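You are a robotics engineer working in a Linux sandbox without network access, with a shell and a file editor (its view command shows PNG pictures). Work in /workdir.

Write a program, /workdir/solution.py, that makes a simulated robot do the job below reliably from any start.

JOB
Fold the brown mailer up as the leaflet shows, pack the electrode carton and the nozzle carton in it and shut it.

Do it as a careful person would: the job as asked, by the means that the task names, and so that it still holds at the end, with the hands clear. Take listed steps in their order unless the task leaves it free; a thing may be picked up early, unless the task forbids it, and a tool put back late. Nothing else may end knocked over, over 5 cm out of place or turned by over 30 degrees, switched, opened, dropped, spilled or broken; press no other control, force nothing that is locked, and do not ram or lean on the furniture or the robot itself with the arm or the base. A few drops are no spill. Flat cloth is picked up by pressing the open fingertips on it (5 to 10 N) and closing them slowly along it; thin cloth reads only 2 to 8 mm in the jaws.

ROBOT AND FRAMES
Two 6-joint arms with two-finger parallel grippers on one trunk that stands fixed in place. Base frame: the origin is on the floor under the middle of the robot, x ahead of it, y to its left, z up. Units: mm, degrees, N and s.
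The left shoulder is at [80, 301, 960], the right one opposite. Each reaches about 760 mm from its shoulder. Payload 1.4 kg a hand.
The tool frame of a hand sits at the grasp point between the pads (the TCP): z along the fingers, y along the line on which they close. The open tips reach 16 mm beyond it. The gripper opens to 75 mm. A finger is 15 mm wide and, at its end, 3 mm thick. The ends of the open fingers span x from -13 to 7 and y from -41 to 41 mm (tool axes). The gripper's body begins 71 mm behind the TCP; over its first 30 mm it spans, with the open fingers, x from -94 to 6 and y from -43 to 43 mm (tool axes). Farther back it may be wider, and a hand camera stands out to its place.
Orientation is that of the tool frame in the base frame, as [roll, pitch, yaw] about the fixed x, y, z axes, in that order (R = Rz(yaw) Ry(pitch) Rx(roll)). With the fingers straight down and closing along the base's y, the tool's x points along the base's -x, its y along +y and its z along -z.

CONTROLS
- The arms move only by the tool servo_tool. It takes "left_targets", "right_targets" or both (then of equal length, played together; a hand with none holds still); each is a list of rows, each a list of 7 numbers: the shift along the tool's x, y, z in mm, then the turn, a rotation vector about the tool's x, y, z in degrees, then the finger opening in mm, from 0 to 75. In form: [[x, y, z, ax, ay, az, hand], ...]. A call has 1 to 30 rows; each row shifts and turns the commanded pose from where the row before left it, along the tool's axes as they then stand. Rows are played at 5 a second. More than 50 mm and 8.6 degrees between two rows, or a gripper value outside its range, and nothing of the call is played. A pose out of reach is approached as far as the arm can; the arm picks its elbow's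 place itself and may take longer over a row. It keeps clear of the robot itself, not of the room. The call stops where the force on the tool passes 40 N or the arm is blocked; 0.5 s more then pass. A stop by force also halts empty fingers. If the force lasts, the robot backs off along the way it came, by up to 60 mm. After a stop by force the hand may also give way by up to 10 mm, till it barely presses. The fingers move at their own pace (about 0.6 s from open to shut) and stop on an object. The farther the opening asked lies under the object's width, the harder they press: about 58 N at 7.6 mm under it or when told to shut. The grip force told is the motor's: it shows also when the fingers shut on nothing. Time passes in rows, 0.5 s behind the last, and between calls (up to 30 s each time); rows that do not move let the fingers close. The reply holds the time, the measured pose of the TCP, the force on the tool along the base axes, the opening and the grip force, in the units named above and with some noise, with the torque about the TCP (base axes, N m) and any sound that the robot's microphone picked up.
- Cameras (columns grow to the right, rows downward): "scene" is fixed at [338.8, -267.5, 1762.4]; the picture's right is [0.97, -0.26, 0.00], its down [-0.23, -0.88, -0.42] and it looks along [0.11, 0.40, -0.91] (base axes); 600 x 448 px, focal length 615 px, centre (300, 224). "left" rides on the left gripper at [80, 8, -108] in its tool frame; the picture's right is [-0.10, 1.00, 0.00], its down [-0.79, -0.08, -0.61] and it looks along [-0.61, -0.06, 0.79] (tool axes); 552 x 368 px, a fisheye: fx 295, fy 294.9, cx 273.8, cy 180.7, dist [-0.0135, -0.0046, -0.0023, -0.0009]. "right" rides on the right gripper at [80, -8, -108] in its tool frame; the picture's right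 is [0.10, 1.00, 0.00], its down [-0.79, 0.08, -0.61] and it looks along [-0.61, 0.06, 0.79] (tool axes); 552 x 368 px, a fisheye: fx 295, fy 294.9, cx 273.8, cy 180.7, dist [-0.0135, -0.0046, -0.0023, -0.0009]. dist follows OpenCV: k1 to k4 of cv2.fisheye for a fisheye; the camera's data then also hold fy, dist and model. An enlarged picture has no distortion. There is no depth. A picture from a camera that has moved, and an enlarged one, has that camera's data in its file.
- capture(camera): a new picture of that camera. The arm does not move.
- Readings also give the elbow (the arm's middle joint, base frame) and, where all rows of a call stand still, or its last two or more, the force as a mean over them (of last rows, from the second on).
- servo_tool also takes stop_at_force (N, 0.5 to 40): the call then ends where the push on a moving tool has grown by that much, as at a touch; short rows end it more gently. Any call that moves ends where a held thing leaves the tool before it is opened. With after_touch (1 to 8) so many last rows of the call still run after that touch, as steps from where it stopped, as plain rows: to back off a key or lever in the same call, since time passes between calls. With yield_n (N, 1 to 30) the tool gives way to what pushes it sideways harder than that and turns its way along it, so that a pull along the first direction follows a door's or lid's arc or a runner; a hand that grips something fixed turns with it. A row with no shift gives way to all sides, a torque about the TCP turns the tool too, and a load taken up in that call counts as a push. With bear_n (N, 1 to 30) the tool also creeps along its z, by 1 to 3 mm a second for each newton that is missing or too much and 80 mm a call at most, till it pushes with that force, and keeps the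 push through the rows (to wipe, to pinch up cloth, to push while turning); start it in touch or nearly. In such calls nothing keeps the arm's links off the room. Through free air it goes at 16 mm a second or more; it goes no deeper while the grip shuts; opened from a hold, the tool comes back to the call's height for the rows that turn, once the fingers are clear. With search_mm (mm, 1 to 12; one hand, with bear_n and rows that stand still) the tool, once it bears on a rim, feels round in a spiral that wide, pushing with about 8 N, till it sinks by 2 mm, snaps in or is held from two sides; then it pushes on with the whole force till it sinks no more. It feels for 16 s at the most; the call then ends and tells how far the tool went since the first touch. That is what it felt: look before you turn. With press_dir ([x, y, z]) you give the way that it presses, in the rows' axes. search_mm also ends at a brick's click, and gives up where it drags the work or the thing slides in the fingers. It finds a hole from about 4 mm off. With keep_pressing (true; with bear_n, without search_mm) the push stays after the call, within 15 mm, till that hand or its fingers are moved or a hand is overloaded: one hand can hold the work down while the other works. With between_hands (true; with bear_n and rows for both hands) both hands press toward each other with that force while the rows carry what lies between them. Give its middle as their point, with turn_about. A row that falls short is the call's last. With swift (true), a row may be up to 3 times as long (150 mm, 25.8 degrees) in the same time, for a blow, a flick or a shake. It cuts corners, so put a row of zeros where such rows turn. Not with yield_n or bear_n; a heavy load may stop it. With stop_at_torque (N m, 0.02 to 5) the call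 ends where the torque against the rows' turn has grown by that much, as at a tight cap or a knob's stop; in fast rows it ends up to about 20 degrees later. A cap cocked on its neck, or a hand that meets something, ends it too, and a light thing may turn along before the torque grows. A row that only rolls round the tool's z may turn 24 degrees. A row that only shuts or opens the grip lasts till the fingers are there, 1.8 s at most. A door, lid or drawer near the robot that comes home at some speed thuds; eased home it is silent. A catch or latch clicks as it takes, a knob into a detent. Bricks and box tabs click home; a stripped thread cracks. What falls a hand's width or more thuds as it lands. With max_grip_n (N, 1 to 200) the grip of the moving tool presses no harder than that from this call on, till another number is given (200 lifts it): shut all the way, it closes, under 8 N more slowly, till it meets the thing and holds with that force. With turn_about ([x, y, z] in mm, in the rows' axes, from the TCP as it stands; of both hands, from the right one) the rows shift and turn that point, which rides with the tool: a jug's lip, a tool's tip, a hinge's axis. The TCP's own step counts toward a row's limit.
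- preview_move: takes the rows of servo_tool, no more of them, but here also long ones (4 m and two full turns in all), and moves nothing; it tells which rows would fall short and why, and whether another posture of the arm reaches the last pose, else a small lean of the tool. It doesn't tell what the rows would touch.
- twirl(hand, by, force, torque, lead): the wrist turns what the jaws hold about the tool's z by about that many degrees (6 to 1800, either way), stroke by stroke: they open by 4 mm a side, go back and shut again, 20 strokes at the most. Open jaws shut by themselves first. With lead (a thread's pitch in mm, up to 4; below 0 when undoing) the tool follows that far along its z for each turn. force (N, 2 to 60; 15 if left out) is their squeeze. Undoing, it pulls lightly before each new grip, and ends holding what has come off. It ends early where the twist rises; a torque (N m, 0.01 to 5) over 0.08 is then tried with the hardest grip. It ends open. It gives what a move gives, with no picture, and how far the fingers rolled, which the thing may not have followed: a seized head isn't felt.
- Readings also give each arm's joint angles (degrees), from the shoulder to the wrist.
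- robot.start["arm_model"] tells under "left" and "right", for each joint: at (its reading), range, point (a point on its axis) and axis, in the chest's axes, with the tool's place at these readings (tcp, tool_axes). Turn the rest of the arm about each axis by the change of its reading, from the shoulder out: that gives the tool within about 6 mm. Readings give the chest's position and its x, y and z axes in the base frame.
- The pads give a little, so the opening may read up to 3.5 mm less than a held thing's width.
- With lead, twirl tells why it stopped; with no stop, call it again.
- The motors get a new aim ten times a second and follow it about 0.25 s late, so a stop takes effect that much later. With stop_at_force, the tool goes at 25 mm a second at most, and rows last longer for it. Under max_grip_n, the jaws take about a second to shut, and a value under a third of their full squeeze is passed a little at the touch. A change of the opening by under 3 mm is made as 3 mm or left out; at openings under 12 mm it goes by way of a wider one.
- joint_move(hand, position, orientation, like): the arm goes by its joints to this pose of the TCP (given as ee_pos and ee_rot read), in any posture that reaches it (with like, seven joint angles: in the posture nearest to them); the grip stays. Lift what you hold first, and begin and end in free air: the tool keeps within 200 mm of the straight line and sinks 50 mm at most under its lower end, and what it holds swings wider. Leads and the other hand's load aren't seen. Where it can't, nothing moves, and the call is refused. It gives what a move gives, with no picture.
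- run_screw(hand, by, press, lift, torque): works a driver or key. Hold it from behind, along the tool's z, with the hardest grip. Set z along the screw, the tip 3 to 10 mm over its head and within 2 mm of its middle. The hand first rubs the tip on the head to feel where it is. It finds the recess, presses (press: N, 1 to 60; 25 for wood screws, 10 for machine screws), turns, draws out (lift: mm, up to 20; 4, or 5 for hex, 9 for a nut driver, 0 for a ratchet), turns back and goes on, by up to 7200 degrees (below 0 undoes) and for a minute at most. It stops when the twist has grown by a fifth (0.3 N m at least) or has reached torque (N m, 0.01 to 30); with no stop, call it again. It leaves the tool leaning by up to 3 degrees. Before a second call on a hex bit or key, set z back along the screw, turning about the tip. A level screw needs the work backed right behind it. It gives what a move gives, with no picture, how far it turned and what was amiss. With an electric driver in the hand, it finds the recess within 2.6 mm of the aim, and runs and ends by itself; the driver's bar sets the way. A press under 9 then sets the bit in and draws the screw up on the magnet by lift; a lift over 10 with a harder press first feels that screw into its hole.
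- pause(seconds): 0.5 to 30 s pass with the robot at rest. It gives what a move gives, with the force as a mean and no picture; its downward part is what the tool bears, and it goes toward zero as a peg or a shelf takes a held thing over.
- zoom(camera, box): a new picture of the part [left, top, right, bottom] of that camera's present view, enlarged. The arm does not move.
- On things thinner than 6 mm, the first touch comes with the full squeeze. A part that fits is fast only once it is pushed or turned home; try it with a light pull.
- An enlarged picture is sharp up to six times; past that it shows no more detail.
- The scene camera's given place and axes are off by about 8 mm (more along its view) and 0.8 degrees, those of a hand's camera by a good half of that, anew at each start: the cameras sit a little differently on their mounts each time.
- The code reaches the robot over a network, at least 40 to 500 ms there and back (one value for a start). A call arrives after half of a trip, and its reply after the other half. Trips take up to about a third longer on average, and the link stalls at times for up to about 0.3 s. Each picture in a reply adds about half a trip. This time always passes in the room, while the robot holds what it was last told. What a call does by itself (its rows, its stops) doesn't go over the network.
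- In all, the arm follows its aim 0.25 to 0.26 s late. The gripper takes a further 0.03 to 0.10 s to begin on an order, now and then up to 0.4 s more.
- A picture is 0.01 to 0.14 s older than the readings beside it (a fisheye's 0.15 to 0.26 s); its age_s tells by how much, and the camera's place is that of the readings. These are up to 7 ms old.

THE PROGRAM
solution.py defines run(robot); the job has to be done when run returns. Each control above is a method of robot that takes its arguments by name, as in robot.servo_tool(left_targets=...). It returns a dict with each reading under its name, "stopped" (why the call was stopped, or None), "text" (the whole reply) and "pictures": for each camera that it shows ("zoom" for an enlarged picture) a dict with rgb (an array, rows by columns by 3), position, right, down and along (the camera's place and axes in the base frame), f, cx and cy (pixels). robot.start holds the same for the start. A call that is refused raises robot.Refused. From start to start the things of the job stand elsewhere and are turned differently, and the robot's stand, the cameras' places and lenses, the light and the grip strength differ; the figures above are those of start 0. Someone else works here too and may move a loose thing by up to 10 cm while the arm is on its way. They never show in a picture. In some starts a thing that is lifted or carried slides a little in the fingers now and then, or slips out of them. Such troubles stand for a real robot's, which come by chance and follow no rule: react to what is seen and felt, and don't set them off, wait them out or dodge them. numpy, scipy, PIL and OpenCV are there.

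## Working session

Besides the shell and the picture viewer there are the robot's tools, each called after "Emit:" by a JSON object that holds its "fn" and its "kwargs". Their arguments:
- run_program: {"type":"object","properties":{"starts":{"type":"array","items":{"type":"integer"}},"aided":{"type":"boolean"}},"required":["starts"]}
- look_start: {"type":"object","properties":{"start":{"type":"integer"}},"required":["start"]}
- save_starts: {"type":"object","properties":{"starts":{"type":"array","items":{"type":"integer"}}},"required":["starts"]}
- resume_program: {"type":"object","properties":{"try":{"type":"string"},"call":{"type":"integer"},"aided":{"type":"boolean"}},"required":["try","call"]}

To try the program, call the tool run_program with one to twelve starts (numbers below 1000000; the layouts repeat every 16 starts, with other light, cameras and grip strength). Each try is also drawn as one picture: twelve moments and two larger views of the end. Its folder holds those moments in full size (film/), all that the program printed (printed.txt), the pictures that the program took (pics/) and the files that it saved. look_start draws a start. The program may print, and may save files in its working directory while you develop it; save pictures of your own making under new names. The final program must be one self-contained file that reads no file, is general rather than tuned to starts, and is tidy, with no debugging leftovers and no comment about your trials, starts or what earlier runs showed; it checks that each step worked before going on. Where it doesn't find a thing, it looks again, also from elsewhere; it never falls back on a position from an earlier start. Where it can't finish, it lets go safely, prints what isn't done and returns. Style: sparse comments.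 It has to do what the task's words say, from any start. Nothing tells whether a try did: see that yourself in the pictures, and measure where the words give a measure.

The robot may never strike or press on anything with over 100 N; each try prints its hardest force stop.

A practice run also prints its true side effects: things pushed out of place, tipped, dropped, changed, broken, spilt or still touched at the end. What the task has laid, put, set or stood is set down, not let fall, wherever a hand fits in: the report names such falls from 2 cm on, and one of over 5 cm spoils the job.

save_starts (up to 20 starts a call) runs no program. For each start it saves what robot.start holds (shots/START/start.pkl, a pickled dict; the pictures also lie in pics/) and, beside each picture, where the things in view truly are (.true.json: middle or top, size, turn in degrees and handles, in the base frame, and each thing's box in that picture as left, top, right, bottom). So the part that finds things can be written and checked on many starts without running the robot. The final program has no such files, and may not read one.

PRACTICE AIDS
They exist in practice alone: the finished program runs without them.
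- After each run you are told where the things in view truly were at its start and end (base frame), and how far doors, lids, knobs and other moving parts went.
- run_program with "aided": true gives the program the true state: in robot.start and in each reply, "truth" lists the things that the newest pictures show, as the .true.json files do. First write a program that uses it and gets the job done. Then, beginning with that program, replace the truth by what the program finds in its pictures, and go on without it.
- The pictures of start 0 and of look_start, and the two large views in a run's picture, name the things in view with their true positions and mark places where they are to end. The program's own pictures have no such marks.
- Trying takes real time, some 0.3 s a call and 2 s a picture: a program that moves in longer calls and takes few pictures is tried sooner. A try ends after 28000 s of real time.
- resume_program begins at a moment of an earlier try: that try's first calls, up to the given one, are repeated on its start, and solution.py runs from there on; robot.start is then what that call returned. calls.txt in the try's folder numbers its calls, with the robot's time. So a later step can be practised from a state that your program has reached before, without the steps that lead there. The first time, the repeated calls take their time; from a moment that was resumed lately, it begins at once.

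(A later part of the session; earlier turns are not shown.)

```bash
cd /workdir; cat src/rig.py
```

```text
from shapes import *

STIFFNESS = np.array([240, 240, 240, 22, 20, 15.0])
SWEEP = np.array([7, 7, 6, 4, 3.5, 1.8])
OTHER = {'left': 'right', 'right': 'left'}
FINGERS_DOWN = np.diag([-1, 1, -1.0])
PARK = {hand: frame(rot(UP, 25 * s) @ FINGERS_DOWN, (215, 510 * s, 950)) for hand, s in SIDE.items()}


class Trouble(Exception):
    pass


class Way:
    """A pose of the tool, its opening, and the force that it is to exert at a point."""

    def __init__(self, pose, grip, force=None, at=None):
        self.pose, self.grip, self.force = pose, float(np.clip(grip, 0, 75)), force
        self.at = pose[:3, 3] if at is None else at

    def shifted(self, by):
        return Way(frame(None, by) @ self.pose, self.grip, self.force, self.at + by)


def sag(hand, q):
    """How far the joints give, unseen by their motors, under the hand's weight."""
    torque = -9.81 * jacobian(hand, q, apply(fk(hand, q), (-35, 0, -105)))[2]
    return torque * (0, 0.1, 0.1, 0.2, 0.2, 0) + np.tanh(10 * torque) * (0, 0, 0, 0.08, 0.08, 0)


def base_error(errors):
    return frame(None, (400, 0, TABLE)) @ twist(errors[6:12]) @ frame(None, (-400, 0, -TABLE))


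class Arm:
    """Maps between an arm's readings and where it truly is. errors: of its joints, its base, its camera's mount and lens."""

    def __init__(self, hand, start):
        self.hand, self.errors = hand, np.zeros(21)
        self.command, self.grip = read_pose(start, hand), float(start[hand + '_grip_width'])

    def sagged(self, reading):
        q = ik(self.hand, reading)[0]
        return q + sag(self.hand, q)

    def true(self, reading):
        return base_error(self.errors) @ fk(self.hand, self.sagged(reading) + self.errors[:6])

    def joints_for(self, way):
        q = ik(self.hand, inv(base_error(self.errors)) @ way.pose)[0]
        if way.force is not None:
            q = q + np.degrees(jacobian(self.hand, q, way.at)[:3].T @ way.force / STIFFNESS)
        return q - self.errors[:6] - sag(self.hand, q - self.errors[:6])

    def margin(self, way):
        return min(ik(self.hand, way.pose)[1] + 2, joint_margin(self.joints_for(way)))


class Rig:
    def __init__(self, robot):
        self.robot, self.last = robot, robot.start
        self.arms = {hand: Arm(hand, robot.start) for hand in HANDS}
        self.things = np.zeros((0, 3))
        self.clicks = 0
        self.random = np.random.default_rng(0)

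    def pose(self, hand):
        return self.arms[hand].true(read_pose(self.last, hand))

    def width(self, hand):
        return self.last[hand + '_grip_width']

    def squeeze(self, hand):
        return self.last[hand + '_grasp_force']

    def force(self, hand):
        return np.array(self.last.get(hand + '_mean force', self.last[hand + '_ft_force']), float)

    def resync(self, hand):
        """The command is the measured pose plus the joints' deflection under the measured load."""
        reading = read_pose(self.last, hand)
        q = ik(hand, reading)[0]
        load = np.r_[self.last[hand + '_ft_force'], self.last[hand + '_wrist_torque']] * bool(self.last['stopped'])
        self.arms[hand].command = fk(hand, q - np.degrees(jacobian(hand, q, reading[:3, 3]).T @ load / STIFFNESS))

    def play(self, tracks, **options):
        """tracks: for each hand one (commanded pose, opening) a row. Tells whether all were played."""
        for first in range(0, len(next(iter(tracks.values()))), 30):
            rows = {}
            for hand, track in tracks.items():
                arm, rows[hand + '_targets'] = self.arms[hand], []
                for pose, grip in track[first:first + 30]:
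                    rows[hand + '_targets'].append([*untwist(inv(arm.command) @ pose).round(4).tolist(), grip])
                    arm.command, arm.grip = pose, grip
            self.last = self.robot.servo_tool(**rows, **options)
            self.clicks += 'click' in str(self.last.get('heard'))
            if self.last['stopped'] or 'out of reach' in self.last['text']:
                log('INTERRUPTED', self.last['stopped'], [(k, v) for k, v in self.last.items() if 'reach' in k])
                for hand in HANDS:
                    if self.last['stopped'] or f'{hand} hand out of reach' in self.last['text']:
                        self.resync(hand)
                return False
        return True

    def together(self, ways, step=12.0, turn=6.0, hold=0, **options):
        """Straight moves through the ways given for one hand or, in step, for both."""
        tracks = {hand: [(self.arms[hand].command, 0)] for hand in ways}
        for stage in zip(*ways.values()):
            goals = {}
            for hand, way in zip(ways, stage):
                if self.arms[hand].margin(way) < 0.5:
                    raise Trouble(f'the {hand} hand cannot reach {way.pose[:3, 3].round()}')
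                goals[hand] = (tracks[hand][-1][0], fk(hand, self.arms[hand].joints_for(way)), way.grip)
            moves = np.array([untwist(inv(a) @ b) for a, b, _ in goals.values()]).reshape(-1, 2, 3)
            n = int((np.linalg.norm(moves, axis=2) / (step, turn)).max()) + 1
            for hand, (a, b, grip) in goals.items():
                tracks[hand] += [(between(a, b, (i + 1) / n), grip) for i in range(n)]
        return self.play({hand: track[1:] + track[-1:] * hold for hand, track in tracks.items()}, **options)

    def move(self, hand, ways, **options):
        return self.together({hand: ways}, **options)

    def miss(self, hand, way):
        return way.at - apply(self.pose(hand) @ inv(way.pose), way.at)

    def follow(self, ways, extra=None, **options):
        """Moves through ways that are shifted by extra, and returns the shift that would have done better."""
        extra = extra or {hand: np.zeros(3) for hand in ways}
        self.together({hand: [way.shifted(extra[hand]) for way in track] for hand, track in ways.items()}, hold=1, **options)
        return {hand: np.clip(extra[hand] + 0.7 * self.miss(hand, track[-1]), -12, 12) for hand, track in ways.items()}

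    def settle(self, ways, axes=(1, 1, 1), within=2.0, tries=3):
        """Makes up for the joints' friction until the hands' working points are where these ways put them."""
        extra = {hand: np.zeros(3) for hand in ways}
        for _ in range(tries):
            errors = {hand: self.miss(hand, way) * axes for hand, way in ways.items()}
            if max(map(np.linalg.norm, errors.values())) < within:
                break
            for hand in ways:
                extra[hand] += np.clip(0.8 * errors[hand], -10, 10)
            self.together({hand: [way.shifted(extra[hand])] for hand, way in ways.items()}, hold=1)
        return extra

    def ease(self, ways):
        """How far a pose of both hands is from the joints' limits, the shelf and the other arm."""
        q = {hand: ik(hand, way.pose)[0] for hand, way in ways.items()}
        apart = arm_gap('left', q['left'], 75, arm_points('right', q['right'], 75)) if len(q) > 1 else np.inf
        return min(apart, *(min(self.arms[hand].margin(way) * 2, arm_gap(hand, q[hand], 75, SHELF)) for hand, way in ways.items()))

    def obstacles(self, hand):
        other = OTHER[hand]
        q = ik(other, self.pose(other))[0]
        return np.concatenate([self.things, SHELF, arm_points(other, q, self.width(other))])

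    def clearance(self, hand, q, grip, points):
        return min(arm_gap(hand, q, grip, points), height_over_table(hand, q, grip))

    def route(self, hand, start, goal, grip, room=16.0):
        """Joint angles to pass on a free way, or None. Near its ends the way may be as tight as they are."""
        points = self.obstacles(hand)
        probes = hand_corners(hand, grip)[::5]
        ends = [(apply(fk(hand, q), probes), self.clearance(hand, q, grip, points) - 2) for q in (start, goal)]

        def clear(q):
            at = apply(fk(hand, q), probes)
            need = min(room, *(gap + 0.12 * np.linalg.norm(at - end, axis=1).max() for end, gap in ends))
            return self.clearance(hand, q, grip, points) >= need

        def free(a, b):
            n = int(abs(b - a) @ SWEEP / 20) + 2
            return all(clear(a + (b - a) * f) for f in sorted(np.arange(1, n + 1) / n, key=lambda f: (f * 2.618) % 1))

        def nearest(tree, q):
            return min(tree, key=lambda path: abs(path[-1] - q) @ SWEEP)

        trees = [[[start]], [[goal]]]
        path = [start, goal] if free(start, goal) else None
        for attempt in range(0 if path else 700):
            grown, other = trees[attempt % 2], trees[1 - attempt % 2]
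            branch = grown[-self.random.integers(1, min(len(grown), 12) + 1)] if attempt % 3 else grown[0]
            pose = fk(hand, branch[-1])
            shift = self.random.normal(25 * UP - 25 * pose[:3, 2], 35) * self.random.uniform(0.4, 1.8)
            aimed = between(pose, fk(hand, other[0][0]), self.random.uniform(0, 0.5) ** 2)
            q, margin = ik(hand, frame(None, shift) @ aimed @ twist(np.r_[0, 0, 0, self.random.normal(0, 7, 3)]))
            if margin > 3 and free(branch[-1], q):
                grown.append(branch + [q])
                link = nearest(other, q)
                if free(q, link[-1]):
                    path = (grown[-1] + link[::-1])[::1 - 2 * (attempt % 2)]
                    break
        if path is None:
            return None
        stations = [0]
        while stations[-1] < len(path) - 1:
            i = stations[-1]
            stations.append(next(k for k in range(len(path) - 1, i, -1) if k == i + 1 or free(path[i], path[k])))
        return [path[i] for i in stations[1:]]

    def travel(self, hand, pose, grip=None, hold=1):
        arm = self.arms[hand]
        way = Way(pose, arm.grip if grip is None else grip)
        if arm.margin(way) < 0.5:
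            raise Trouble(f'the {hand} hand cannot reach {pose[:3, 3].round()}')
        start, goal = ik(hand, self.pose(hand))[0], ik(hand, pose)[0]
        stations = self.route(hand, start, goal, max(way.grip, min(arm.grip, self.width(hand))))
        if stations is None:
            raise Trouble(f'the {hand} hand has no free way to {pose[:3, 3].round()}')
        q, track = ik(hand, arm.command)[0], []
        for station in stations:
            target = arm.joints_for(Way(fk(hand, station), 0))
            for n in range(1, 80):
                poses = [fk(hand, q + (target - q) * i / n) for i in range(n + 1)]
                steps = np.array([untwist(inv(a) @ b) for a, b in zip(poses, poses[1:])])
                if (np.linalg.norm(steps.reshape(-1, 2, 3), axis=2) < (42, 8.3)).all():
                    break
            track += [(p, way.grip) for p in poses[1:]]
            q = target
        if not self.play({hand: track + track[-1:] * hold}):
            raise Trouble(f'the {hand} hand was stopped on its way')
        reading = read_pose(self.last, hand)
        if np.linalg.norm(reading[:3, 3] - arm.command[:3, 3]) > 12:
            log('DRIFT', hand, reading[:3, 3] - arm.command[:3, 3])
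            arm.command = reading

    def park(self, hand):
        if np.linalg.norm(self.pose(hand)[:3, 3] - PARK[hand][:3, 3]) > 20:
            self.travel(hand, PARK[hand])
```

```bash
cd /workdir; cat src/fold.py
```

```text
from bench import *


def spring(length, angle):
    """The moment (N mm) of a crease of this length that is bent this far for the first time."""
    return 1.5 * length * np.radians(0.46 * angle + 3)


class Folder(Bench):
    """The steps of the leaflet."""

    def lift_edge(self, hand, hinge, out, camera, length, top, follow, push, grip=30, tilt=0):
        """One pad comes down on the table, bears on a flat flap's edge and takes it up by friction."""
        rig = self.rig
        pad = (0.5, np.sign(slanted(out, 0, camera)[:, 1] @ out) * grip / 2, TIP)

        def at(angle, gap, push, press):
            along = cos(angle) * out + sin(angle) * UP
            return self.way(slanted(out, 16 - follow * angle, camera, tilt), np.r_[hinge, 0.5] + (length + gap) * along,
                            grip, pad, -push * along - press * UP)

        self.approach(hand, at(0, 7, 0, 0))
        rig.move(hand, [at(0, 7, 0, -8), at(0, 7, 0, 6)], step=10, hold=1); self.show('down', hand, pad)
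        press = 6 + np.clip(5 - rig.force(hand)[2], -6, 6)
        rig.move(hand, [at(0, 7, 0, press), at(0, 0, 14, press)], step=7, hold=1); self.show('edge', hand, pad)
        rise = [at(a, 0, np.interp(a, (3, 18), (14, push)), -1) for a in np.linspace(0, top, 23)[1:]]
        rig.move(hand, [at(0, 0, 14, press - 4), at(0, 0, 14, press - 7)] + rise, step=20, hold=3); self.show('up', hand, pad)
        rig.move(hand, [at(0.8 * top, 0, 6, 0), at(0.5 * top, 0, 2, 0), at(0.45 * top, 12, 0, 0)], step=12); self.show('off', hand, pad)

    def raise_edge(self, hand, names, point, *args):
        """Lifts a flap's edge till it stays high enough for fingertips to pass under. names: its panels, inner first."""
        for attempt in range(5):
            self.lift_edge(hand, *args)
            self.folds[names[0]] = max(self.folds.get(names[0], 0), 4)
            self.look({name: 12 if len(names) == 1 else 6 for name in names}, hands=(hand,), moved=2.5)
            height = apply(panel_frames(np.eye(4), self.folds)[names[-1]], (*point, 0))[2]
            print('edge at', round(height, 1))
            if height >= 10:
                return
        raise Trouble(f'the {names[-1]} flap does not come up')

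    def push_wall(self, hand, name, out, lead):
        """Shut fingertips lift a wall from behind, crease it nearly flat and let it come back upright."""
        rig = self.rig

        def at(angle, gap=0.0, load=1.0):
            axes = slanted(out, np.interp(angle, (25, 40, 90, 140, 170), lead), -X)
            return self.behind(name, {name: angle}, (18, out[1] * 98.5), axes, gap, load * spring(170, angle) / 47)

        rig.move(hand, [at(a) for a in range(34, 171, 8)], step=9, hold=2); self.show('top', hand); self.show('top', OTHER[hand])
        rig.robot.pause(seconds=6)
        rig.move(hand, [at(a, load=max(0, a - 100) / 70) for a in range(170, 89, -10)] + [at(88, 8, 0)], step=12); self.show('off', hand)
        self.folds[name] = 100
        self.let_go(hand, 25 * out + 15 * UP)

    def back_wall(self):
        rig, (left, right) = self.rig, HANDS
        self.hold_down(right, (18, -22), slanted(-Y, 50, -X))
        self.raise_edge(left, ('back', 'lid', 'tuck'), (18, 262), (18, 51.5), Y, -X, 210.7, 35, 0.8, 9)

        def under(y, z, lean):
            return self.way(slanted(Y, lean, -X), (18, 51.5 + y, z), 0)

        self.approach(left, under(224, 3, 52), back=(0, 5, 12))
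        rig.move(left, [under(224, 3, 52), under(194, 4, 52)], step=12); self.show('in', left)
        rig.move(left, [under(186, 35, 62), under(170, 75, 72), under(143, 110, 74)], step=12); self.show('lift', left)
        rig.move(left, [under(128, 88, 74), under(88, 52, 73)], step=12, hold=1); self.show('half', left)
        rig.move(left, [under(102 * cos(a), 102 * sin(a), 70) for a in range(40, 91, 10)], step=12, hold=3); self.show('arc', left)
        rig.move(left, [under(102 * cos(a), 102 * sin(a), 70) for a in range(80, 39, -10)] + [under(50, 20, 70)], step=16); self.show('deep', left)

        self.push_wall(left, 'back', Y, (70, 70, 55, 40, 25))
        self.let_go(right, (0, -20, 50))
        self.folds.update(lid=-8, tuck=0)
        self.park(left)
        self.look({'back': 8, 'lid': 12, 'tuck': 8}, hands=(right,))

    def front_wall(self):
        rig, (left, right) = self.rig, HANDS
        axes, upright = slanted(-Y, 54, -X), slanted(-Y, 1, -X, 16)
        self.approach(right, self.way(slanted(-Y, 16, -X), (25, -175, 30), 0))
        self.approach(left, self.way(upright, (18, -25, 5), 0))
        self.hold_down(left, (18, 20), upright, -7 * Y)
        self.raise_edge(right, ('front',), (25, -111), (25, -51.5), -Y, -X, 59.5, 38, 0, 22)
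        self.approach(right, self.way(axes, (18, -122, 3), 0), back=(0, -5, 12))
        rig.move(right, [self.way(axes, (18, -122, 3), 0), self.way(axes, (18, -96, 4), 0)], step=9, hold=1); self.show('in', right)
        self.push_wall(right, 'front', -Y, (56, 58, 56, 58, 61))
        self.folds['back'] = 88
        self.let_go(left, (0, -15, 70))
        self.park(right)
        self.look({'front': 10, 'back': 10, 'lid': 8}, hands=(left,))

    def carry(self, hand, poses):
        """Takes the mailer by its front wall through these poses."""
        rig, angle = self.rig, self.folds['front']
        wall = panel_frames(np.eye(4), self.folds)['front']

        def ease(axes, point):
            held = inv(self.pose) @ self.way(axes, point, 0).pose
            return min(rig.ease({hand: Way(frame(None, 30 * UP) @ pose @ held, 0)}) for pose in [self.pose] + poses)

        axes, point = max(((slanted(-Y, 84 - angle, -X, tilt), apply(wall, (x, -87, CARD / 2)))
                           for tilt in (0, 10, 20) for x in (-25, -45, -62)), key=lambda option: ease(*option))
        print('carry', point, ease(axes, point))
        self.approach(hand, self.way(axes, point, 34), back=-38 * axes[:, 2])
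        rig.move(hand, [self.way(axes, point, 34)], hold=1)
        rig.move(hand, [self.way(axes, point, 0)], hold=2, max_grip_n=30); self.show('pinch', hand)
        held = inv(self.pose) @ rig.pose(hand)
        rig.move(hand, [Way(frame(None, 3 * UP) @ pose @ held, 0) for pose in [self.pose] + poses], step=15, turn=5); self.show('carried', hand)
        rig.move(hand, [Way(poses[-1] @ held, 0)], hold=1)
        rig.settle({hand: Way(poses[-1] @ held, 0)}, (1, 1, 0))
        self.pose = planar(*(rig.pose(hand) @ inv(held))[:2, 3], yaw_of(rig.pose(hand) @ inv(held)))
        rig.move(hand, [Way(self.pose @ held, 30)], hold=2, max_grip_n=200); self.show('set', hand)
        self.let_go(hand, -45 * axes[:, 2])

    def hold_floor(self, s):
        """The hand opposite to the end s bears on the floor."""
        self.hold_down(END[-s], (-40 * s, -5), stance(205, 28, 195, s))

    def ear(self, s, wall):
        rig, hand, name = self.rig, END[s], f'{END[s]} {wall} ear'
        first, last, y = {'back': ((-15, 52, -120), (-40, 52, -135), 1), 'front': ((0, 35, -130), (20, 35, -145), -1)}[wall]

        def at(angle, gap=0.0, load=1.0, height=None):
            axes = stance(*(first + np.subtract(last, first) * angle / 135), s)
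            height = height or np.interp(angle, (-20, 30, 85, 148), (20, 32, 34, 11))
            return self.behind(name, {name: angle, wall: np.interp(angle, (0, 90), (self.folds[wall], 90))},
                               (120 * s, (51.5 + height) * y), axes, gap, load * spring(54, max(0, angle)) / 35)

        begin = int(self.folds.get(name, 0))
        gap = 12 - 0.2 * min(0, begin)
        self.approach(hand, at(begin, gap, 0), back=(30 * s, 0, 12))
        rig.move(hand, [at(begin, gap, 0)] + [at(a) for a in range(begin, 147, 12)] + [at(148)], step=10, hold=15); self.show('top', hand)
        rig.move(hand, [at(a, 0, max(0, a - 85) / 60, 10) for a in range(145, 80, -15)] + [at(78, 8, 0, 12)], step=12); self.show('off', hand)
        self.folds[name] = 86
        self.let_go(hand, (25 * s, 0, 15))

    def side(self, s):
        """One fingertip lifts the side flap and curls it over the ears while the other keeps its outer wall up."""
        hand = END[s]
        self.raise_edge(hand, (f'{hand} outer', f'{hand} top', f'{hand} inner'), (212 * s, -20), (88.3 * s, -20), s * X, -Y, 123.4, 32, 0, 12, 66, 12)
        return self.roll(s)

    def roll(self, s):
        rig, hand, out = self.rig, END[s], s * X
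        outer, top, inner = (f'{hand} {name}' for name in ('outer', 'top', 'inner'))
        first = np.sign(slanted(out, 0, -Y)[:, 1] @ -out)

        def at(rise, curl, far, lean, tilt, spread, push):
            panel = panel_frames(np.eye(4), {outer: rise, top: curl / 2, inner: curl / 2})[inner]
            tip = apply(panel, (s * (154 + far), -8, -1))
            grip = spread * max(0, 90 - s * tip[0]) / cos(lean)
            force = -push * out - 2 * sin(min(curl, 90)) * UP
            return self.way(slanted(out, lean, -Y, tilt), tip, grip, (0.5, first * (grip / 2 + 2 * (curl < 60)), TIP - 1), force)

        axes = slanted(out, 54, -Y, 5)
        self.approach(hand, self.way(axes, (222 * s, -8, 3), 0), back=(5 * s, 0, 12))
        rig.move(hand, [self.way(axes, (222 * s, -8, 3), 0), self.way(axes, (195 * s, -8, 4), 0)], step=9); self.show('in', hand)
        keys = np.array([(3, 22, 38, 54, 5, 0, 0), (15, 25, 32, 58, 10, 0, 0), (40, 26, 32, 58, 20, 0, 0.5), (68, 28, 32, 45, 26, 0, 1),
                (88, 50, 32, 22, 28, 0, 1.5), (90, 60, 33, 20, 28, 1.6, 1.5), (90, 90, 36, 20, 28, 1.35, 1), (90, 110, 38, 18, 28, 1, 2),
                (90, 135, 42, 8, 26, 1, 2)])
        rig.move(hand, [at(*(a + (b - a) * f)) for a, b in zip(keys, keys[1:]) for f in np.linspace(0, 1, 6)[1:]], step=15); self.show('rolled', hand)
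        return self.lock(s)

    def lock(self, s):
        """Pinches the double wall shut at its foot and drags the inner wall down till its tab clicks."""
        rig, hand = self.rig, END[s]

        def at(x, z, grip, press=0.0):
            return self.way(slanted(s * X, 0, -Y, 24), (x * s, -5, z), grip, force=-press * UP)

        rig.clicks = 0
        rig.move(hand, [at(72, 12, 40), at(77, 10, 28)], step=6, hold=1); self.show('deep', hand)
        for squeeze, presses in ((14, (18, 24)), (20, (22, 30)), (30, (26, 32))):
            for _ in range(2):
                if rig.move(hand, [at(83, 10, 0, -3)], step=4, hold=8, max_grip_n=squeeze):
                    break
            self.show('pinch', hand)
            for press in presses:
                if rig.width(hand) < 11.5 and not rig.clicks:
                    rig.move(hand, [at(85, 10, 0, press)], step=3, hold=3); self.show('press', hand)
            if rig.clicks:
                break
        self.folds.update({f'{hand} {name}': 90 for name in ('outer', 'top', 'inner', 'front ear', 'back ear')})
        rig.move(hand, [at(85, 8, 0, 2)], step=5, hold=1)
        rig.move(hand, [at(85, 8, 26)], hold=2, max_grip_n=200); self.show('open', hand)
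        self.let_go(hand, (0, -28, 66)); self.show('away', hand)
        return rig.clicks > 0

    def press_ridge(self, s):
        """The fingertips, set across the double wall's top, press its tab home."""
        hand, axes = END[s], slanted(-Y, 12, s * X)

        def at(z, press=0.0):
            return self.way(axes, (82.5 * s, -8, z), 0, force=-press * UP)

        self.approach(hand, at(68), back=(0, 0, 12))
        self.rig.settle({hand: at(68)}, within=1.5); self.show('over', hand)
        self.rig.move(hand, [at(62, 8), at(61, 24)], step=4, hold=4); self.show('ridge', hand)
        self.let_go(hand); self.show('off', hand)

    def pack(self, name, y, height, lean, clear=0.0):
        """Sets a carton down lengthwise on the mailer's floor."""
        rig, (_, (_, width), hand) = self.rig, CARTONS[name]
        goal = self.pose @ frame(rot(X, lean), (0, y, CARD + clear + width / 2 * abs(sin(lean))))
        held = frame(slanted(X, 0, -SIDE[hand] * X, 10), (0, 0, height)) @ frame(None, -np.array(TIPS))
        start, _ = self.pick(name, [held])
        del self.cartons[name]

        def over(pose, z, grip, press=0.0):
            return Way(frame(None, z * UP) @ pose @ held, grip, -press * UP)

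        turned = frame(goal[:3, :3], start[:3, 3])
        rig.move(hand, [over(start, 30, 0), over(turned, 80, 0), over(self.pose @ frame(rot(X, lean), (0, y / 3, 0)), 80, 0)], step=30, turn=8, hold=1); self.show('over', hand)
        near = over(goal, 20, 0)
        rig.move(hand, [near], hold=1)
        extra = rig.settle({hand: near}, within=1.5)[hand]; self.show('in', hand)
        goal = frame(None, extra) @ goal
        rig.move(hand, [over(goal, 0, 0, 0 if clear else 2)], step=8, hold=1); self.show('put', hand)
        rig.move(hand, [over(goal, 0, width + 5)], hold=2, max_grip_n=200); self.show('open', hand)
        rig.move(hand, [Way(goal @ held @ frame(None, (0, 0, -z)), grip) for z, grip in ((22, width + 5), (30, 0))], step=8, hold=2); self.show('up', hand)

    def nudge(self, hand):
        """The fingers spread between the back wall and the carton, which so moves toward the front."""
        axes = slanted(-Y, 20, -SIDE[hand] * X, 10)
        spread = [(36 - g / 4.5, 10 + g / 8, g) for g in (*range(12, 37, 4), 39)]
        path = [(26, 38, 0), (36, 11, 0), (36, 10, 0), *spread, spread[-1], spread[-1]]
        self.rig.move(hand, [self.way(axes, (0, y, z), grip) for y, z, grip in path], step=8); self.show('nudged', hand)
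        self.rig.move(hand, [self.way(axes, (0, y, z), 20) for y, z in ((27, 15), (27, 16), (27, 17), (0, 85))], step=14)

    def on_tuck(self, s, lid, tuck, grip=0.0, force=None):
        """The hand at the end s pinches the tuck flap from its free edge."""
        panel = panel_frames(np.eye(4), {**self.folds, 'lid': lid, 'tuck': tuck})['tuck']
        axes = panel[:3, :3] @ aim(-cos(33) * Y - sin(33) * s * X, s * X)
        return self.way(axes, apply(panel, (32 * s, 226, CARD / 2)), grip, force=force)

    def wing(self, s):
        rig, hand, holder, name = self.rig, END[s], END[-s], f'{END[s]} wing'
        lid = self.folds.get('lid', 0)
        self.approach(holder, self.on_tuck(-s, lid, 0, 36), back=(-25 * s, 0, 45))
        rig.move(holder, [self.on_tuck(-s, lid, 0, 36)], hold=1)
        rig.move(holder, [self.on_tuck(-s, lid, 0, 0)], hold=3, max_grip_n=200); self.show('pinch', holder)
        rig.move(holder, [self.on_tuck(-s, 12, 0, 0, -9 * UP)], step=6, hold=1); self.show('hold', holder)
        self.folds['lid'] = 12

        def at(angle, gap=0.0, load=1.0):
            axes = stance(*np.add((2, 58, -70), np.multiply((-32, 10, -40), angle / 150)), s)
            return self.behind(name, {name: angle}, (110 * s, 170), axes, gap, load * spring(91, max(60, angle)) / 33)

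        def both(ways):
            return {hand: ways, holder: [self.on_tuck(-s, 12, 0, 0, -9 * UP - way.force @ self.pose[:3, :3] * 0.7) for way in ways]}

        self.approach(hand, at(0, 12, 0), back=(30 * s, 5, 10))
        rig.together(both([at(0, 12, 0)] + [at(a) for a in range(0, 61, 12)]), step=10); self.show('60', hand)
        rig.together(both([at(a) for a in range(72, 145, 12)] + [at(148)]), step=10, hold=6); self.show('top', hand); self.show('top', holder)
        rig.together(both([at(a, 0, max(0, a - 85) / 60) for a in range(145, 80, -15)] + [at(75, 10, 0)]), step=12); self.show('off', hand)
        self.folds[name] = 88
        self.let_go(hand, (25 * s, 0, 10))

    def drop_tuck(self, s, lid, tuck):
        hand = END[s]
        self.rig.move(hand, [self.on_tuck(s, lid, tuck)], step=5)
        self.rig.move(hand, [self.on_tuck(s, lid, tuck, 34)], hold=2); self.show('open', hand)
        self.folds.update(lid=lid, tuck=tuck)
        self.let_go(hand, -55 * (inv(self.pose) @ self.rig.pose(hand))[:3, 2])

    def bend_tuck(self, s):
        """One hand holds the front wall while the other, which has the tuck flap, turns it over."""
        rig, hand, holder = self.rig, END[s], END[-s]
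        axes = slanted(-Y, 0, -s * X, 48)

        def wall(grip, force=0 * UP):
            return self.way(axes, (-41 * s, -52, 44), grip, force=force)

        rig.move(hand, [self.on_tuck(s, 0, 0, 0, -4 * UP)], step=6)
        self.folds['lid'] = 0
        self.approach(holder, wall(28), back=(-22 * s, 0, 26))
        rig.move(holder, [wall(28)], hold=1)
        rig.move(holder, [wall(0)], hold=3, max_grip_n=200)
        rig.move(holder, [wall(0, -8 * UP - 1.5 * Y)], step=5); self.show('wall', holder)
        for lid, tuck in ((-8, 30), (-16, 60), (-23, 85), (-27, 102)):
            rig.move(hand, [self.on_tuck(s, lid, tuck, 0, 2.5 * Y - 3 * UP)], step=10, turn=4, hold=1); self.show('bend', hand)
        rig.move(hand, [self.on_tuck(s, -12, 75), self.on_tuck(s, -4, 60)], step=10, turn=4); self.show('back', hand)
        rig.move(holder, [wall(0), wall(28)], hold=2)
        self.let_go(holder, (-35 * s, -5, 32))
        self.park(holder)
        self.drop_tuck(s, 8, 54)

    def close(self, s):
        """One hand backs the mailer. The other, astride the tuck flap's crease, curls the flap and leads it inside."""
        rig, hand, backer = self.rig, END[s], END[-s]
        lid, rest = self.folds['lid'], self.folds['tuck']

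        def pad(side, lean, point, grip, force):
            axes = slanted(-Y, lean, s * X, 32)
            return self.way(axes, point, grip, (0.5, side * np.sign(axes[1, 1]) * grip / 2, TIP - 1), force)

        def at(lid, tuck, gap=0.0):
            panels = panel_frames(np.eye(4), {'back': 90, 'lid': lid, 'tuck': tuck})
            flap = panels['tuck']
            front = apply(flap, (0, 241, -gap))
            across = apply(panels['lid'], (0, 178, np.interp(lid, (48, 55), (-3, 0)))) - front
            lean = max(np.degrees(np.arcsin(unit(across)[2])), np.interp(lid, (0, 48), (8, -5)))
            load = np.clip((tuck - rest) / (102 - rest), 0, 1) * spring(146, max(tuck, 102)) / 31
            drag = np.interp(lid, (48, 62), (1, 3)) - load * (0.31 + cos(tuck))
            return pad(-1, lean, front, np.linalg.norm(across), (load * flap[:3, 2] + drag * flap[:3, 1]) * (not gap))

        def down(lid, lean, grip, press):
            panel = panel_frames(np.eye(4), {'back': 90, 'lid': lid})['lid']
            return pad(1, lean, apply(panel, (0, 178, -3)), grip, -press * UP)

        def backing(way, gap=0.0):
            push = max(0, way.force @ self.pose[:3, 1])
            return self.behind('back', {'back': 90}, (0, 94), stance(168, 60, 275, s), gap, push)

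        def both(ways, gap=0.0):
            return {hand: ways, backer: [backing(way, gap) for way in ways]}

        first = at(lid, rest, 8)
        self.approach(backer, backing(first, 12), back=(-15 * s, 3, 10))
        self.approach(hand, first, back=(0, 0, 15))
        extra = rig.follow(both([first], 3), step=8)
        extra = rig.follow(both([at(a, rest + 4) for a in np.linspace(lid, 48, 9)]), extra, step=8); self.show('half', hand); self.show('half', backer)
        for tuck in (72, 88, 102, 112):
            extra = rig.follow(both([at(48, tuck - 7), at(48, tuck)]), extra, step=5); self.show('curl', hand)
        for lid, tuck in ((55, 112), (61, 111), (66, 109), (67, 108)):
            extra = rig.follow(both([at(lid, tuck)]), extra, step=5); self.show('enter', hand); print(extra)
        extra = rig.follow(both([down(68, 24, 52, 3), down(70, 18, 66, 4), down(74, 18, 75, 4)]), extra, step=4); self.show('free', hand)
        extra = rig.follow(both([down(82, 16, 75, 6)], 2), extra, step=4); self.show('down', hand)
        extra = rig.follow(both([down(90, 16, 75, 9)], 4), extra, step=4); self.show('down', hand)
        extra = rig.follow(both([down(90, 16, 75, 14)], 12), extra, step=4); self.show('down', hand)
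        self.folds.update(lid=90, tuck=90)
        self.let_go(backer, (-30 * s, 10, 25)); self.show('off', hand)
        self.let_go(hand, (0, -10, 55)); self.show('off', hand)

    def press_lid(self, s):
        rig, hand = self.rig, END[s]

        def top(lid, gap=0.0, press=0.0):
            return self.behind('lid', {'back': 90, 'lid': lid}, (0, 195), slanted(-Y, 5, s * X, 15), gap, press)

        rig.move(hand, [top(62, 25), top(62, 15), top(62, 5)] + [top(a, 0, 3) for a in range(66, 91, 6)], step=6, hold=1); self.show('shut', hand)
        rig.move(hand, [top(90, 0, 10)], step=3, hold=3); self.show('press', hand)
        self.let_go(hand, (0, 0, 50)); self.show('off', hand)

    def walls(self):
        self.back_wall()
        self.front_wall()
        low = self.fixtures[(self.fixtures[:, 2] == TABLE) & (abs(self.fixtures[:, 1]) < 170), 0]
        x = np.clip(low.min(initial=900) - 170, 385, 405)
        self.carry('left', [planar((self.pose[0, 3] + x) / 2, -20, -45), planar(x, 0, -90)])
        self.look(peering=('left',), moved=8)

    def ears(self):
        for s in (1, -1):
            self.hold_floor(s)
            self.ear(s, 'back')
            self.look({f'{END[s]} back ear': 12, f'{END[s]} front ear': 10, 'front': 6}, hands=(END[s],), moved=3)
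            self.ear(s, 'front')
            loose = {f'{end} {wall} ear': 10 for end in HANDS for wall in ('front', 'back')}
            if s == 1:
                self.let_go('left', (-30, 0, 70))
                self.park('left')
            self.look({**loose, 'front': 6, 'back': 6}, hands=(END[s],), moved=3)

    def sides(self):
        for s in (-1, 1):
            if s == 1:
                self.hold_floor(s)
            print('CLICK', self.side(s))
            self.park(END[s])
            self.let_go(END[-s], (-30 * s, 0, 70))
            self.park(END[-s])
            self.look({f'{END[s]} {name}': 8 for name in ('outer', 'top', 'inner')}, peering=(END[-s],))

    def fill(self):
        self.park()
        self.pack('electrode', 3, 6, 11)
        self.nudge('left')
        self.look(peering=('left',))
        self.park()
        self.pack('nozzle', 26, 8, 16, 8)
        self.let_go('right', (0, -25, 60))
        self.look(peering=('right',))

    def shut(self):
        self.park()
        self.wing(1)
        self.drop_tuck(-1, 5, 0)
        self.park()
        self.look({'right wing': 12, 'lid': 8, 'tuck': 8}, peering=('right',))
        self.park()
        self.wing(-1)
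        self.park('left')
        self.bend_tuck(1)
        self.park()
        self.look({'left wing': 12, 'lid': 10, 'tuck': 12}, peering=('right',))
        self.park()
        self.close(1)
        self.park()
        self.look({'lid': 12}, peering=('right',))
        self.park()
```

```bash
cd /workdir; cat src/bench.py
```

```text
from eyes import *
import itertools

X, Y = np.array([1.0, 0, 0]), np.array([0, 1.0, 0])
TIPS = (0.5, 0, TIP)
MIDDLE = np.array([0, 70, 0.0])
DRAG_SPOTS = np.array(mirrored([(55, -85), (108, -75), (60, 0), (118, -30), (118, 30), (185, 0), (108, 75), (55, 80),
                                (55, 135), (55, 185)]), float)
CARTONS = {'electrode': ('blue', (118, 38), 'left'), 'nozzle': ('yellow', (80, 36), 'right')}
# Where the left hand looks from: azimuth and size of its lean, azimuth of its camera, tilt, fingertips' height.
FIRST_SIGHTS = ((90, 0, 180, 0, 170), (180, 0, 180, 30, 130), (180, 20, 90, 40, 90), (90, 55, 180, 0, 80))
MORE_SIGHTS = ((90, 28, 180, 22, 130), (90, 45, 180, 10, 60), (100, 42, 225, 0, 100), (180, 0, 180, 10, 110), (180, 0, 90, 8, 150))
BOX_SIGHT = (90, 20, 150, 20, 130)


def sin(deg):
    return np.sin(np.radians(deg))


def cos(deg):
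    return np.cos(np.radians(deg))


def slanted(toward, lean, camera, tilt=0.0):
    """Tool axes: fingers down, the hand tilted toward its camera's side, then leant toward another."""
    upright = aim(-cos(tilt) * UP - sin(tilt) * unit(camera), unit(camera))
    return rot(unit(np.cross(UP, toward)), lean) @ upright


def heading(azimuth, s=1):
    return np.array([s * cos(azimuth), sin(azimuth), 0])


def stance(azimuth, lean, camera, s=1):
    """Tool axes of a hand that leans toward one azimuth with its camera toward another; s = -1 mirrors them."""
    return slanted(heading(azimuth, s), lean, heading(camera, s))


def raised(way, height, grip):
    return Way(frame(None, height * UP) @ way.pose, grip)


def carton_points(name, pose):
    half = np.divide(CARTONS[name][1], 2)
    return apply(pose, shell(-half[0], half[0], -half[1], half[1], 0, CARTON_HEIGHT, 12))


def crowding(points, others, room):
    """How many of the others lie within this room of the points, seen from above."""
    return (cKDTree(points[:, :2]).query(others[:, :2], distance_upper_bound=room)[0] < room).sum()


class Bench:
    """Keeps track of what is on the table and lays it out. Points are in the mailer's frame unless told otherwise."""

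    def __init__(self, rig):
        self.rig, self.eyes = rig, Eyes(rig)
        self.pose, self.folds, self.cartons = None, {}, {}
        self.fixtures, self.edge = np.zeros((0, 3)), None

    def way(self, axes, point, grip, offset=TIPS, force=None):
        """The point `offset` of the tool at a point, exerting a force there."""
        pose = self.pose @ frame(axes, np.asarray(point, float) - axes @ offset)
        return Way(pose, grip, None if force is None else self.pose[:3, :3] @ force, apply(self.pose, point))

    def where(self, hand, offset=TIPS):
        return apply(inv(self.pose) @ self.rig.pose(hand), offset)

    def others(self):
        return np.concatenate([self.fixtures] + [carton_points(*item) for item in self.cartons.items()])

    def refresh(self):
        self.rig.things = np.concatenate([self.others()] + ([] if self.pose is None else [mailer_points(self.pose, self.folds)]))

    def park(self, *hands):
        self.refresh()
        for hand in hands or HANDS:
            self.rig.park(hand)

    def approach(self, hand, way, back=(0, 0, 25)):
        self.refresh()
        self.rig.travel(hand, frame(None, self.pose[:3, :3] @ back) @ way.pose, way.grip)

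    def behind(self, name, folds, spot, axes, gap=0.0, push=0.0, grip=0.0):
        """The shut fingertips against a panel's outer face, at a spot in the flat blank's coordinates."""
        panel = panel_frames(np.eye(4), {**self.folds, **folds})[name]
        normal = panel[:3, 2]
        reach = (block(-4.5, 5.5, -3, 3, -1, 0) @ axes.T @ normal).max()
        return self.way(axes, apply(panel, (*spot, 0)) - (reach + gap) * normal, grip, force=push * normal)

    def hold_down(self, hand, spot, axes, brace=0 * UP, press=22, grip=0):
        point = np.array([*spot, CARD + 3 * abs(axes[2, 1])])
        if np.linalg.norm(self.where(hand) - point) > 60:
            self.approach(hand, self.way(axes, point, grip))
        self.rig.move(hand, [self.way(axes, point + 6 * UP, grip), self.way(axes, point, grip, force=brace - 0.8 * press * UP)], step=10, hold=1)
        self.show('hold', hand)
        asked = 0.8 * press
        for _ in range(3):
            missing = press - self.rig.force(hand)[2]
            if abs(missing) < 3:
                break
            asked += missing
            self.rig.move(hand, [self.way(axes, point, grip, force=brace - asked * UP)], hold=2); self.show('hold', hand)
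        return asked

    def let_go(self, hand, shift=(0, 0, 30)):
        pose, grip = self.rig.pose(hand), self.rig.arms[hand].grip
        self.rig.move(hand, [Way(frame(None, s) @ pose, grip) for s in (6 * UP, self.pose[:3, :3] @ shift)], step=20)

    def peer(self, hand, target, azimuth, lean, camera, tilt, height):
        """A view from a hand's camera, aimed as nearly at a point on the table as the arm allows, or None."""
        rig, s = self.rig, SIDE[hand]
        axes = slanted(heading(s * azimuth), lean, heading(s * camera), tilt)
        eye, ray = axes @ (80, 0, -124) + height * UP, axes @ (-sin(24), 0, cos(24))
        self.refresh()
        for dx, dy in sorted(itertools.product(range(-120, 121, 30), range(-70, 141, 35)), key=lambda d: np.hypot(*d)):
            tips = target + (dx, dy * s, 0) + ray * eye[2] / ray[2] - eye + height * UP
            pose = frame(axes, tips - axes @ TIPS)
            if rig.ease({hand: Way(pose, 75)}) > 22 and arm_gap(hand, ik(hand, pose)[0], 75, rig.obstacles(hand)) > 30:
                rig.travel(hand, pose, 75, hold=3)
                return self.eyes.take(hand)

    def roam(self, hands, target):
        """Views of a place from one hand after the other, which is parked again unless the caller has seen enough."""
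        for hand in hands:
            for sight in FIRST_SIGHTS[:3]:
                view = self.peer(hand, target, *sight)
                if view:
                    yield view
            self.park(hand)

    def find_blank(self):
        self.pose = None
        self.park()
        for view in itertools.chain([self.eyes.take('scene')], self.roam(HANDS, np.array([420, 0, TABLE]))):
            pose, share = find_blank(view)
            if share > 0.55:
                self.pose = pose
                return self.park()
        raise Trouble('the flat mailer is not to be seen')

    def blank_moved(self, before):
        """Whether the scene camera shows the blank elsewhere than in an earlier view."""
        fits = [Fit([self.eyes.renewed(view)], self.pose, {}, (20, 20, 0.1, 0.1, 0.1, 4), {}).search().refine()
                for view in (before, self.eyes.take('scene', mailer_points(self.pose, {})))]
        return np.linalg.norm(fits[0].x - fits[1].x) > 2 or fits[1].support() < fits[0].support() - 0.3

    def survey(self, sights):
        """All cameras look at the flat blank, which tells how they and the arms are off. Returns their views."""
        eyes = self.eyes
        for _ in range(3):
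            earlier, enough = list(eyes.sights), True
            self.park()
            eyes.new_blank(self.pose)
            views = [eyes.take('scene', mailer_points(self.pose, {}))]
            eyes.learn(views[0])
            for hand in HANDS:
                own = []
                for sight in sights:
                    view = self.peer(hand, apply(eyes.blank(), MIDDLE), *sight)
                    own += [view] * bool(view and eyes.learn(view))
                if len(own) > 2:
                    eyes.learn_tips(own)
                views, enough = views + own, enough and len(own) > 2
                self.park(hand)
            self.pose = eyes.blank()
            if not self.blank_moved(views[0]):
                if enough:
                    return [eyes.renewed(view) for view in views]
                sights = FIRST_SIGHTS + MORE_SIGHTS
            else:
                eyes.sights = earlier
                eyes.solve()
            self.find_blank()
        raise Trouble('the hand cameras do not show the flat mailer well enough')

    def views(self, hands, peering):
        """The scene camera's view of the mailer, those of some hands as they stand, and those of others sent to look."""
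        for hand in peering:
            self.park(hand)
        points = mailer_points(self.pose, self.folds)
        views = [self.eyes.take('scene', points)] + [self.eyes.take(hand) for hand in hands]
        for hand in peering:
            if hand != peering[0]:
                self.park(peering[0])
            views.append(self.peer(hand, apply(self.pose, (0, 15, 0)), *BOX_SIGHT))
        return [view for view in views if view]

    def look(self, loose=None, hands=(), peering=(), moved=4.0):
        """Fits the mailer's pose and folds to new pictures. loose: how many degrees these folds may be off."""
        loose = {**dict.fromkeys(self.folds, 4), **(loose or {})}
        fit = Fit(self.views(hands, peering), self.pose, self.folds, (moved, moved, 0.5, 0.3, 0.3, moved / 2), loose)
        pose, self.folds = fit.search().refine(shake=1.2).state()
        self.pose = planar(*pose[:2, 3], yaw_of(pose))
        return fit

    def spot_carton(self, name, view, near=(430, 0, TABLE), reach=540):
        colour, size, _ = CARTONS[name]
        pose, score = find_carton(view, colour, size, np.array(near, float), reach)
        pose, score = find_carton(view, colour, size, pose[:3, 3], 20)
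        if score > 0.62:
            self.cartons[name] = pose
        return score > 0.62

    def find_carton(self, name):
        hand = CARTONS[name][2]
        self.cartons.pop(name, None)
        for view in itertools.chain([self.eyes.take('scene')], *(self.roam([h], np.array([420, 300 * SIDE[h], TABLE])) for h in (hand, OTHER[hand]))):
            if self.spot_carton(name, view):
                return
        raise Trouble(f'the {name} carton is not to be seen')

    def take_stock(self):
        view = self.eyes.take('scene')
        for name in CARTONS:
            self.spot_carton(name, view)
        known = [mailer_points(self.pose, self.folds)] + [carton_points(*item) for item in self.cartons.items()]
        self.fixtures = find_obstacles(view, np.concatenate(known))

    def pick(self, name, holds):
        """Takes a carton across its width by the first of these holds (tool poses in its frame) that is within easy reach."""
        rig, hand = self.rig, CARTONS[name][2]

        def merit(option):
            ways = [raised(Way(option[0] @ option[1], 0), z, 62) for z in (0, 60)]
            q = ik(hand, ways[0].pose)[0]
            return min(24, *(rig.ease({hand: way}) for way in ways), 2 * arm_gap(hand, q, 62, self.fixtures)) - 0.01 * abs(q[5])

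        for _ in range(6):
            if name not in self.cartons:
                self.find_carton(name)
            self.refresh()
            options = [(self.cartons[name] @ planar(0, 0, turn, 0), held) for held in holds for turn in (0, 180)]
            pose, held = options[np.argmax([merit(option) - 1.5 * (k // 2) for k, option in enumerate(options)])]
            rig.travel(hand, raised(Way(pose @ held, 0), 60, 0).pose, 70, hold=2)
            if not self.spot_carton(name, self.eyes.take(hand), pose[:3, 3], 130):
                self.park(hand)
                self.find_carton(name)
                continue
            off = inv(pose) @ self.cartons[name]
            if np.linalg.norm(off[:3, 3]) > 25 or abs(wrap(yaw_of(off), 180)) > 20:
                continue
            pose = pose @ planar(*off[:2, 3], wrap(yaw_of(off), 180), 0)
            way = Way(pose @ held, 64)
            rig.move(hand, [raised(way, 25, 64), way], hold=1); self.show('at', hand)
            if rig.last['stopped'] is None and rig.pose(hand)[2, 3] < way.pose[2, 3] + 6:
                rig.move(hand, [raised(way, 0, 0)], hold=4, max_grip_n=25); self.show('grip', hand)
                if self.holds(name):
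                    return pose, held
            rig.move(hand, [raised(way, 0, 70)] * 3 + [raised(way, 60, 70)], max_grip_n=200)
        raise Trouble(f'the {name} carton cannot be gripped')

    def holds(self, name):
        _, (_, width), hand = CARTONS[name]
        return abs(self.rig.width(hand) - width) < 5

    def set_aside(self, name):
        """Puts a carton where it is out of the folding hands' way."""
        rig, hand = self.rig, CARTONS[name][2]
        holds = [frame(slanted(Y, lean, -X, tilt), (0, 0, 5 + abs(lean) / 2)) @ frame(None, -np.array(TIPS))
                 for lean, tilt in ((0, 0), (0, 14), (0, 26), (7, 14), (-7, 14), (12, 26), (-12, 26))]
        taken = np.r_[mailer_points(self.pose, self.folds), self.fixtures[self.fixtures[:, 2] == TABLE]]
        places = [planar(max(400, self.edge + 85) + dx, y * SIDE[hand], 0) for y in (388, 410, 435) for dx in (0, 60)]
        place = min(places, key=lambda pose: crowding(carton_points(name, pose), taken, 22))
        for _ in range(4):
            start, held = self.pick(name, holds)
            ends = [Way(pose @ held, 0) for pose in (start, place, place @ planar(0, 0, 180, 0))]
            end = max(ends[1:], key=lambda way: min(rig.ease({hand: Way(between(ends[0].pose, way.pose, f), 0)}) for f in (0.5, 1))
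                      - 0.1 * abs(yaw_of(inv(ends[0].pose) @ way.pose)))
            rig.move(hand, [raised(ends[0], 17, 0), raised(end, 17, 0), raised(end, 1, 0)], step=25, hold=1); self.show('put', hand)
            arrived = self.holds(name)
            rig.move(hand, [raised(end, 1, 62)], hold=2, max_grip_n=200)
            rig.move(hand, [raised(end, 65, 62)], step=25)
            if arrived:
                self.cartons[name] = place
                return self.park(hand)
            self.park(hand)
            self.find_carton(name)
        raise Trouble(f'the {name} carton keeps slipping')

    def drag_ways(self, spot, axes, poses, height=0.0, press=0.0):
        points = np.array([apply(pose, (*spot, CARD + 1 + height)) for pose in poses])
        steps = np.diff(points, axis=0, prepend=points[:1])
        drag = 0.6 * steps / (np.linalg.norm(steps, axis=1, keepdims=True) + 0.3)
        return [Way(frame(axes, p - axes @ TIPS), 0, press * (d - UP), p) for p, d in zip(points, drag)]

    def drag_holds(self, path):
        """For each hand a spot on the blank and tool axes that serve all along a path, or None."""
        rig = self.rig

        def choices(hand):
            for spot in DRAG_SPOTS:
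                track = np.array([apply(pose, (*spot, 0)) for pose in path])
                if track[:, 0].min() > self.edge + 22:
                    for tilt in (-5, 12, -18):
                        axes = slanted(SIDE[hand] * Y, 10, -X, tilt)
                        if all(rig.ease({hand: way}) > 20 and arm_gap(hand, ik(hand, way.pose)[0], 0, self.fixtures) > 10
                               for way in self.drag_ways(spot, axes, path[::4])):
                            yield spot, axes, track[:, 1]
                            break

        pairs = [(min((left[2] - right[2]).min(), 170) - 0.2 * abs(np.linalg.norm(left[0] - right[0]) - 230)
                  - 0.15 * np.linalg.norm(left[0] + right[0]), {'left': left[:2], 'right': right[:2]})
                 for left, right in itertools.product(*map(choices, HANDS))]
        score, holds = max(pairs, key=lambda pair: pair[0], default=(0, None))
        return holds if score > 90 else None

    def drag(self, path, holds):
        """Both hands bear on the flat blank, far apart, and draw it over the table."""
        rig = self.rig

        def both(*args):
            return {hand: self.drag_ways(*hold, *args) for hand, hold in holds.items()}

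        self.refresh()
        for hand in sorted(HANDS, key=lambda h: abs(rig.pose(h)[1, 3] - both(path[:1])[OTHER[h]][0].at[1])):
            rig.travel(hand, both(path[:1], 25)[hand][0].pose, 0)
        rig.together(both(path[:1], 0, 8), step=9, hold=1); self.show('down', 'left'); self.show('down', 'right')
        holds = {hand: (self.where(hand)[:2], axes) for hand, (_, axes) in holds.items()}
        rig.together(both(path, 0, 8), step=10, hold=1)
        rig.settle({hand: track[-1] for hand, track in both(path, 0, 8).items()}, (1, 1, 0), within=3)
        self.pose = path[-1]; self.show('slid', 'left'); self.show('slid', 'right')
        rig.together({hand: [Way(frame(None, z * UP) @ rig.pose(hand), 0) for z in (-2, 5, 60)] for hand in HANDS}, step=14)

    def lay_out(self):
        """Brings the blank to lie with its lid to the left, where both hands reach behind its long walls."""
        low = self.others()[self.others()[:, 2] < TABLE + 5]

        def crowded(pose):
            return crowding(mailer_points(pose, {}), low, 8)

        best = np.clip(self.edge + 130, 335, 395)
        goal = min((planar(x, -40, 0) for x in np.arange(best, 315, -8)), key=crowded)
        for _ in range(9):
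            turn = -yaw_of(self.pose)
            if abs(turn) < 5 and np.linalg.norm(self.pose[:3, 3] - goal[:3, 3]) < 14:
                return
            options, start = [], apply(self.pose, MIDDLE)
            for share, reach, back in itertools.product((1, 0.6, 0.3, 0), (1, 0.5), (0, 15, 35, 60)):
                step = share * turn / np.ceil(abs(turn) / 52 + 0.01)
                middle = start + reach * (apply(goal, MIDDLE) - start) - back * X
                path = [planar(*(start + f * (middle - start))[:2], f * step - turn) @ frame(None, -MIDDLE) for f in np.linspace(0, 1, 9)]
                left = abs(turn - step) + 0.15 * np.linalg.norm(apply(goal, MIDDLE) - middle)
                options.append((left + 4 * sum(map(crowded, path[1:])), path))
            for _, path in sorted(options, key=lambda option: option[0]):
                holds = self.drag_holds(path)
                if holds:
                    break
            else:
                break
            self.drag(path, holds)
            self.look(hands=HANDS, moved=10)
        raise Trouble('the flat mailer cannot be brought into place')

    def prepare(self):
        self.find_blank()
        self.take_stock()
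        views = self.survey(FIRST_SIGHTS)
        self.edge = find_edge(views + [self.eyes.take('scene')], self.pose)
        self.take_stock()
        for name in CARTONS:
            self.set_aside(name)
        self.look(moved=10)
        self.lay_out()
        self.survey(MORE_SIGHTS)
```

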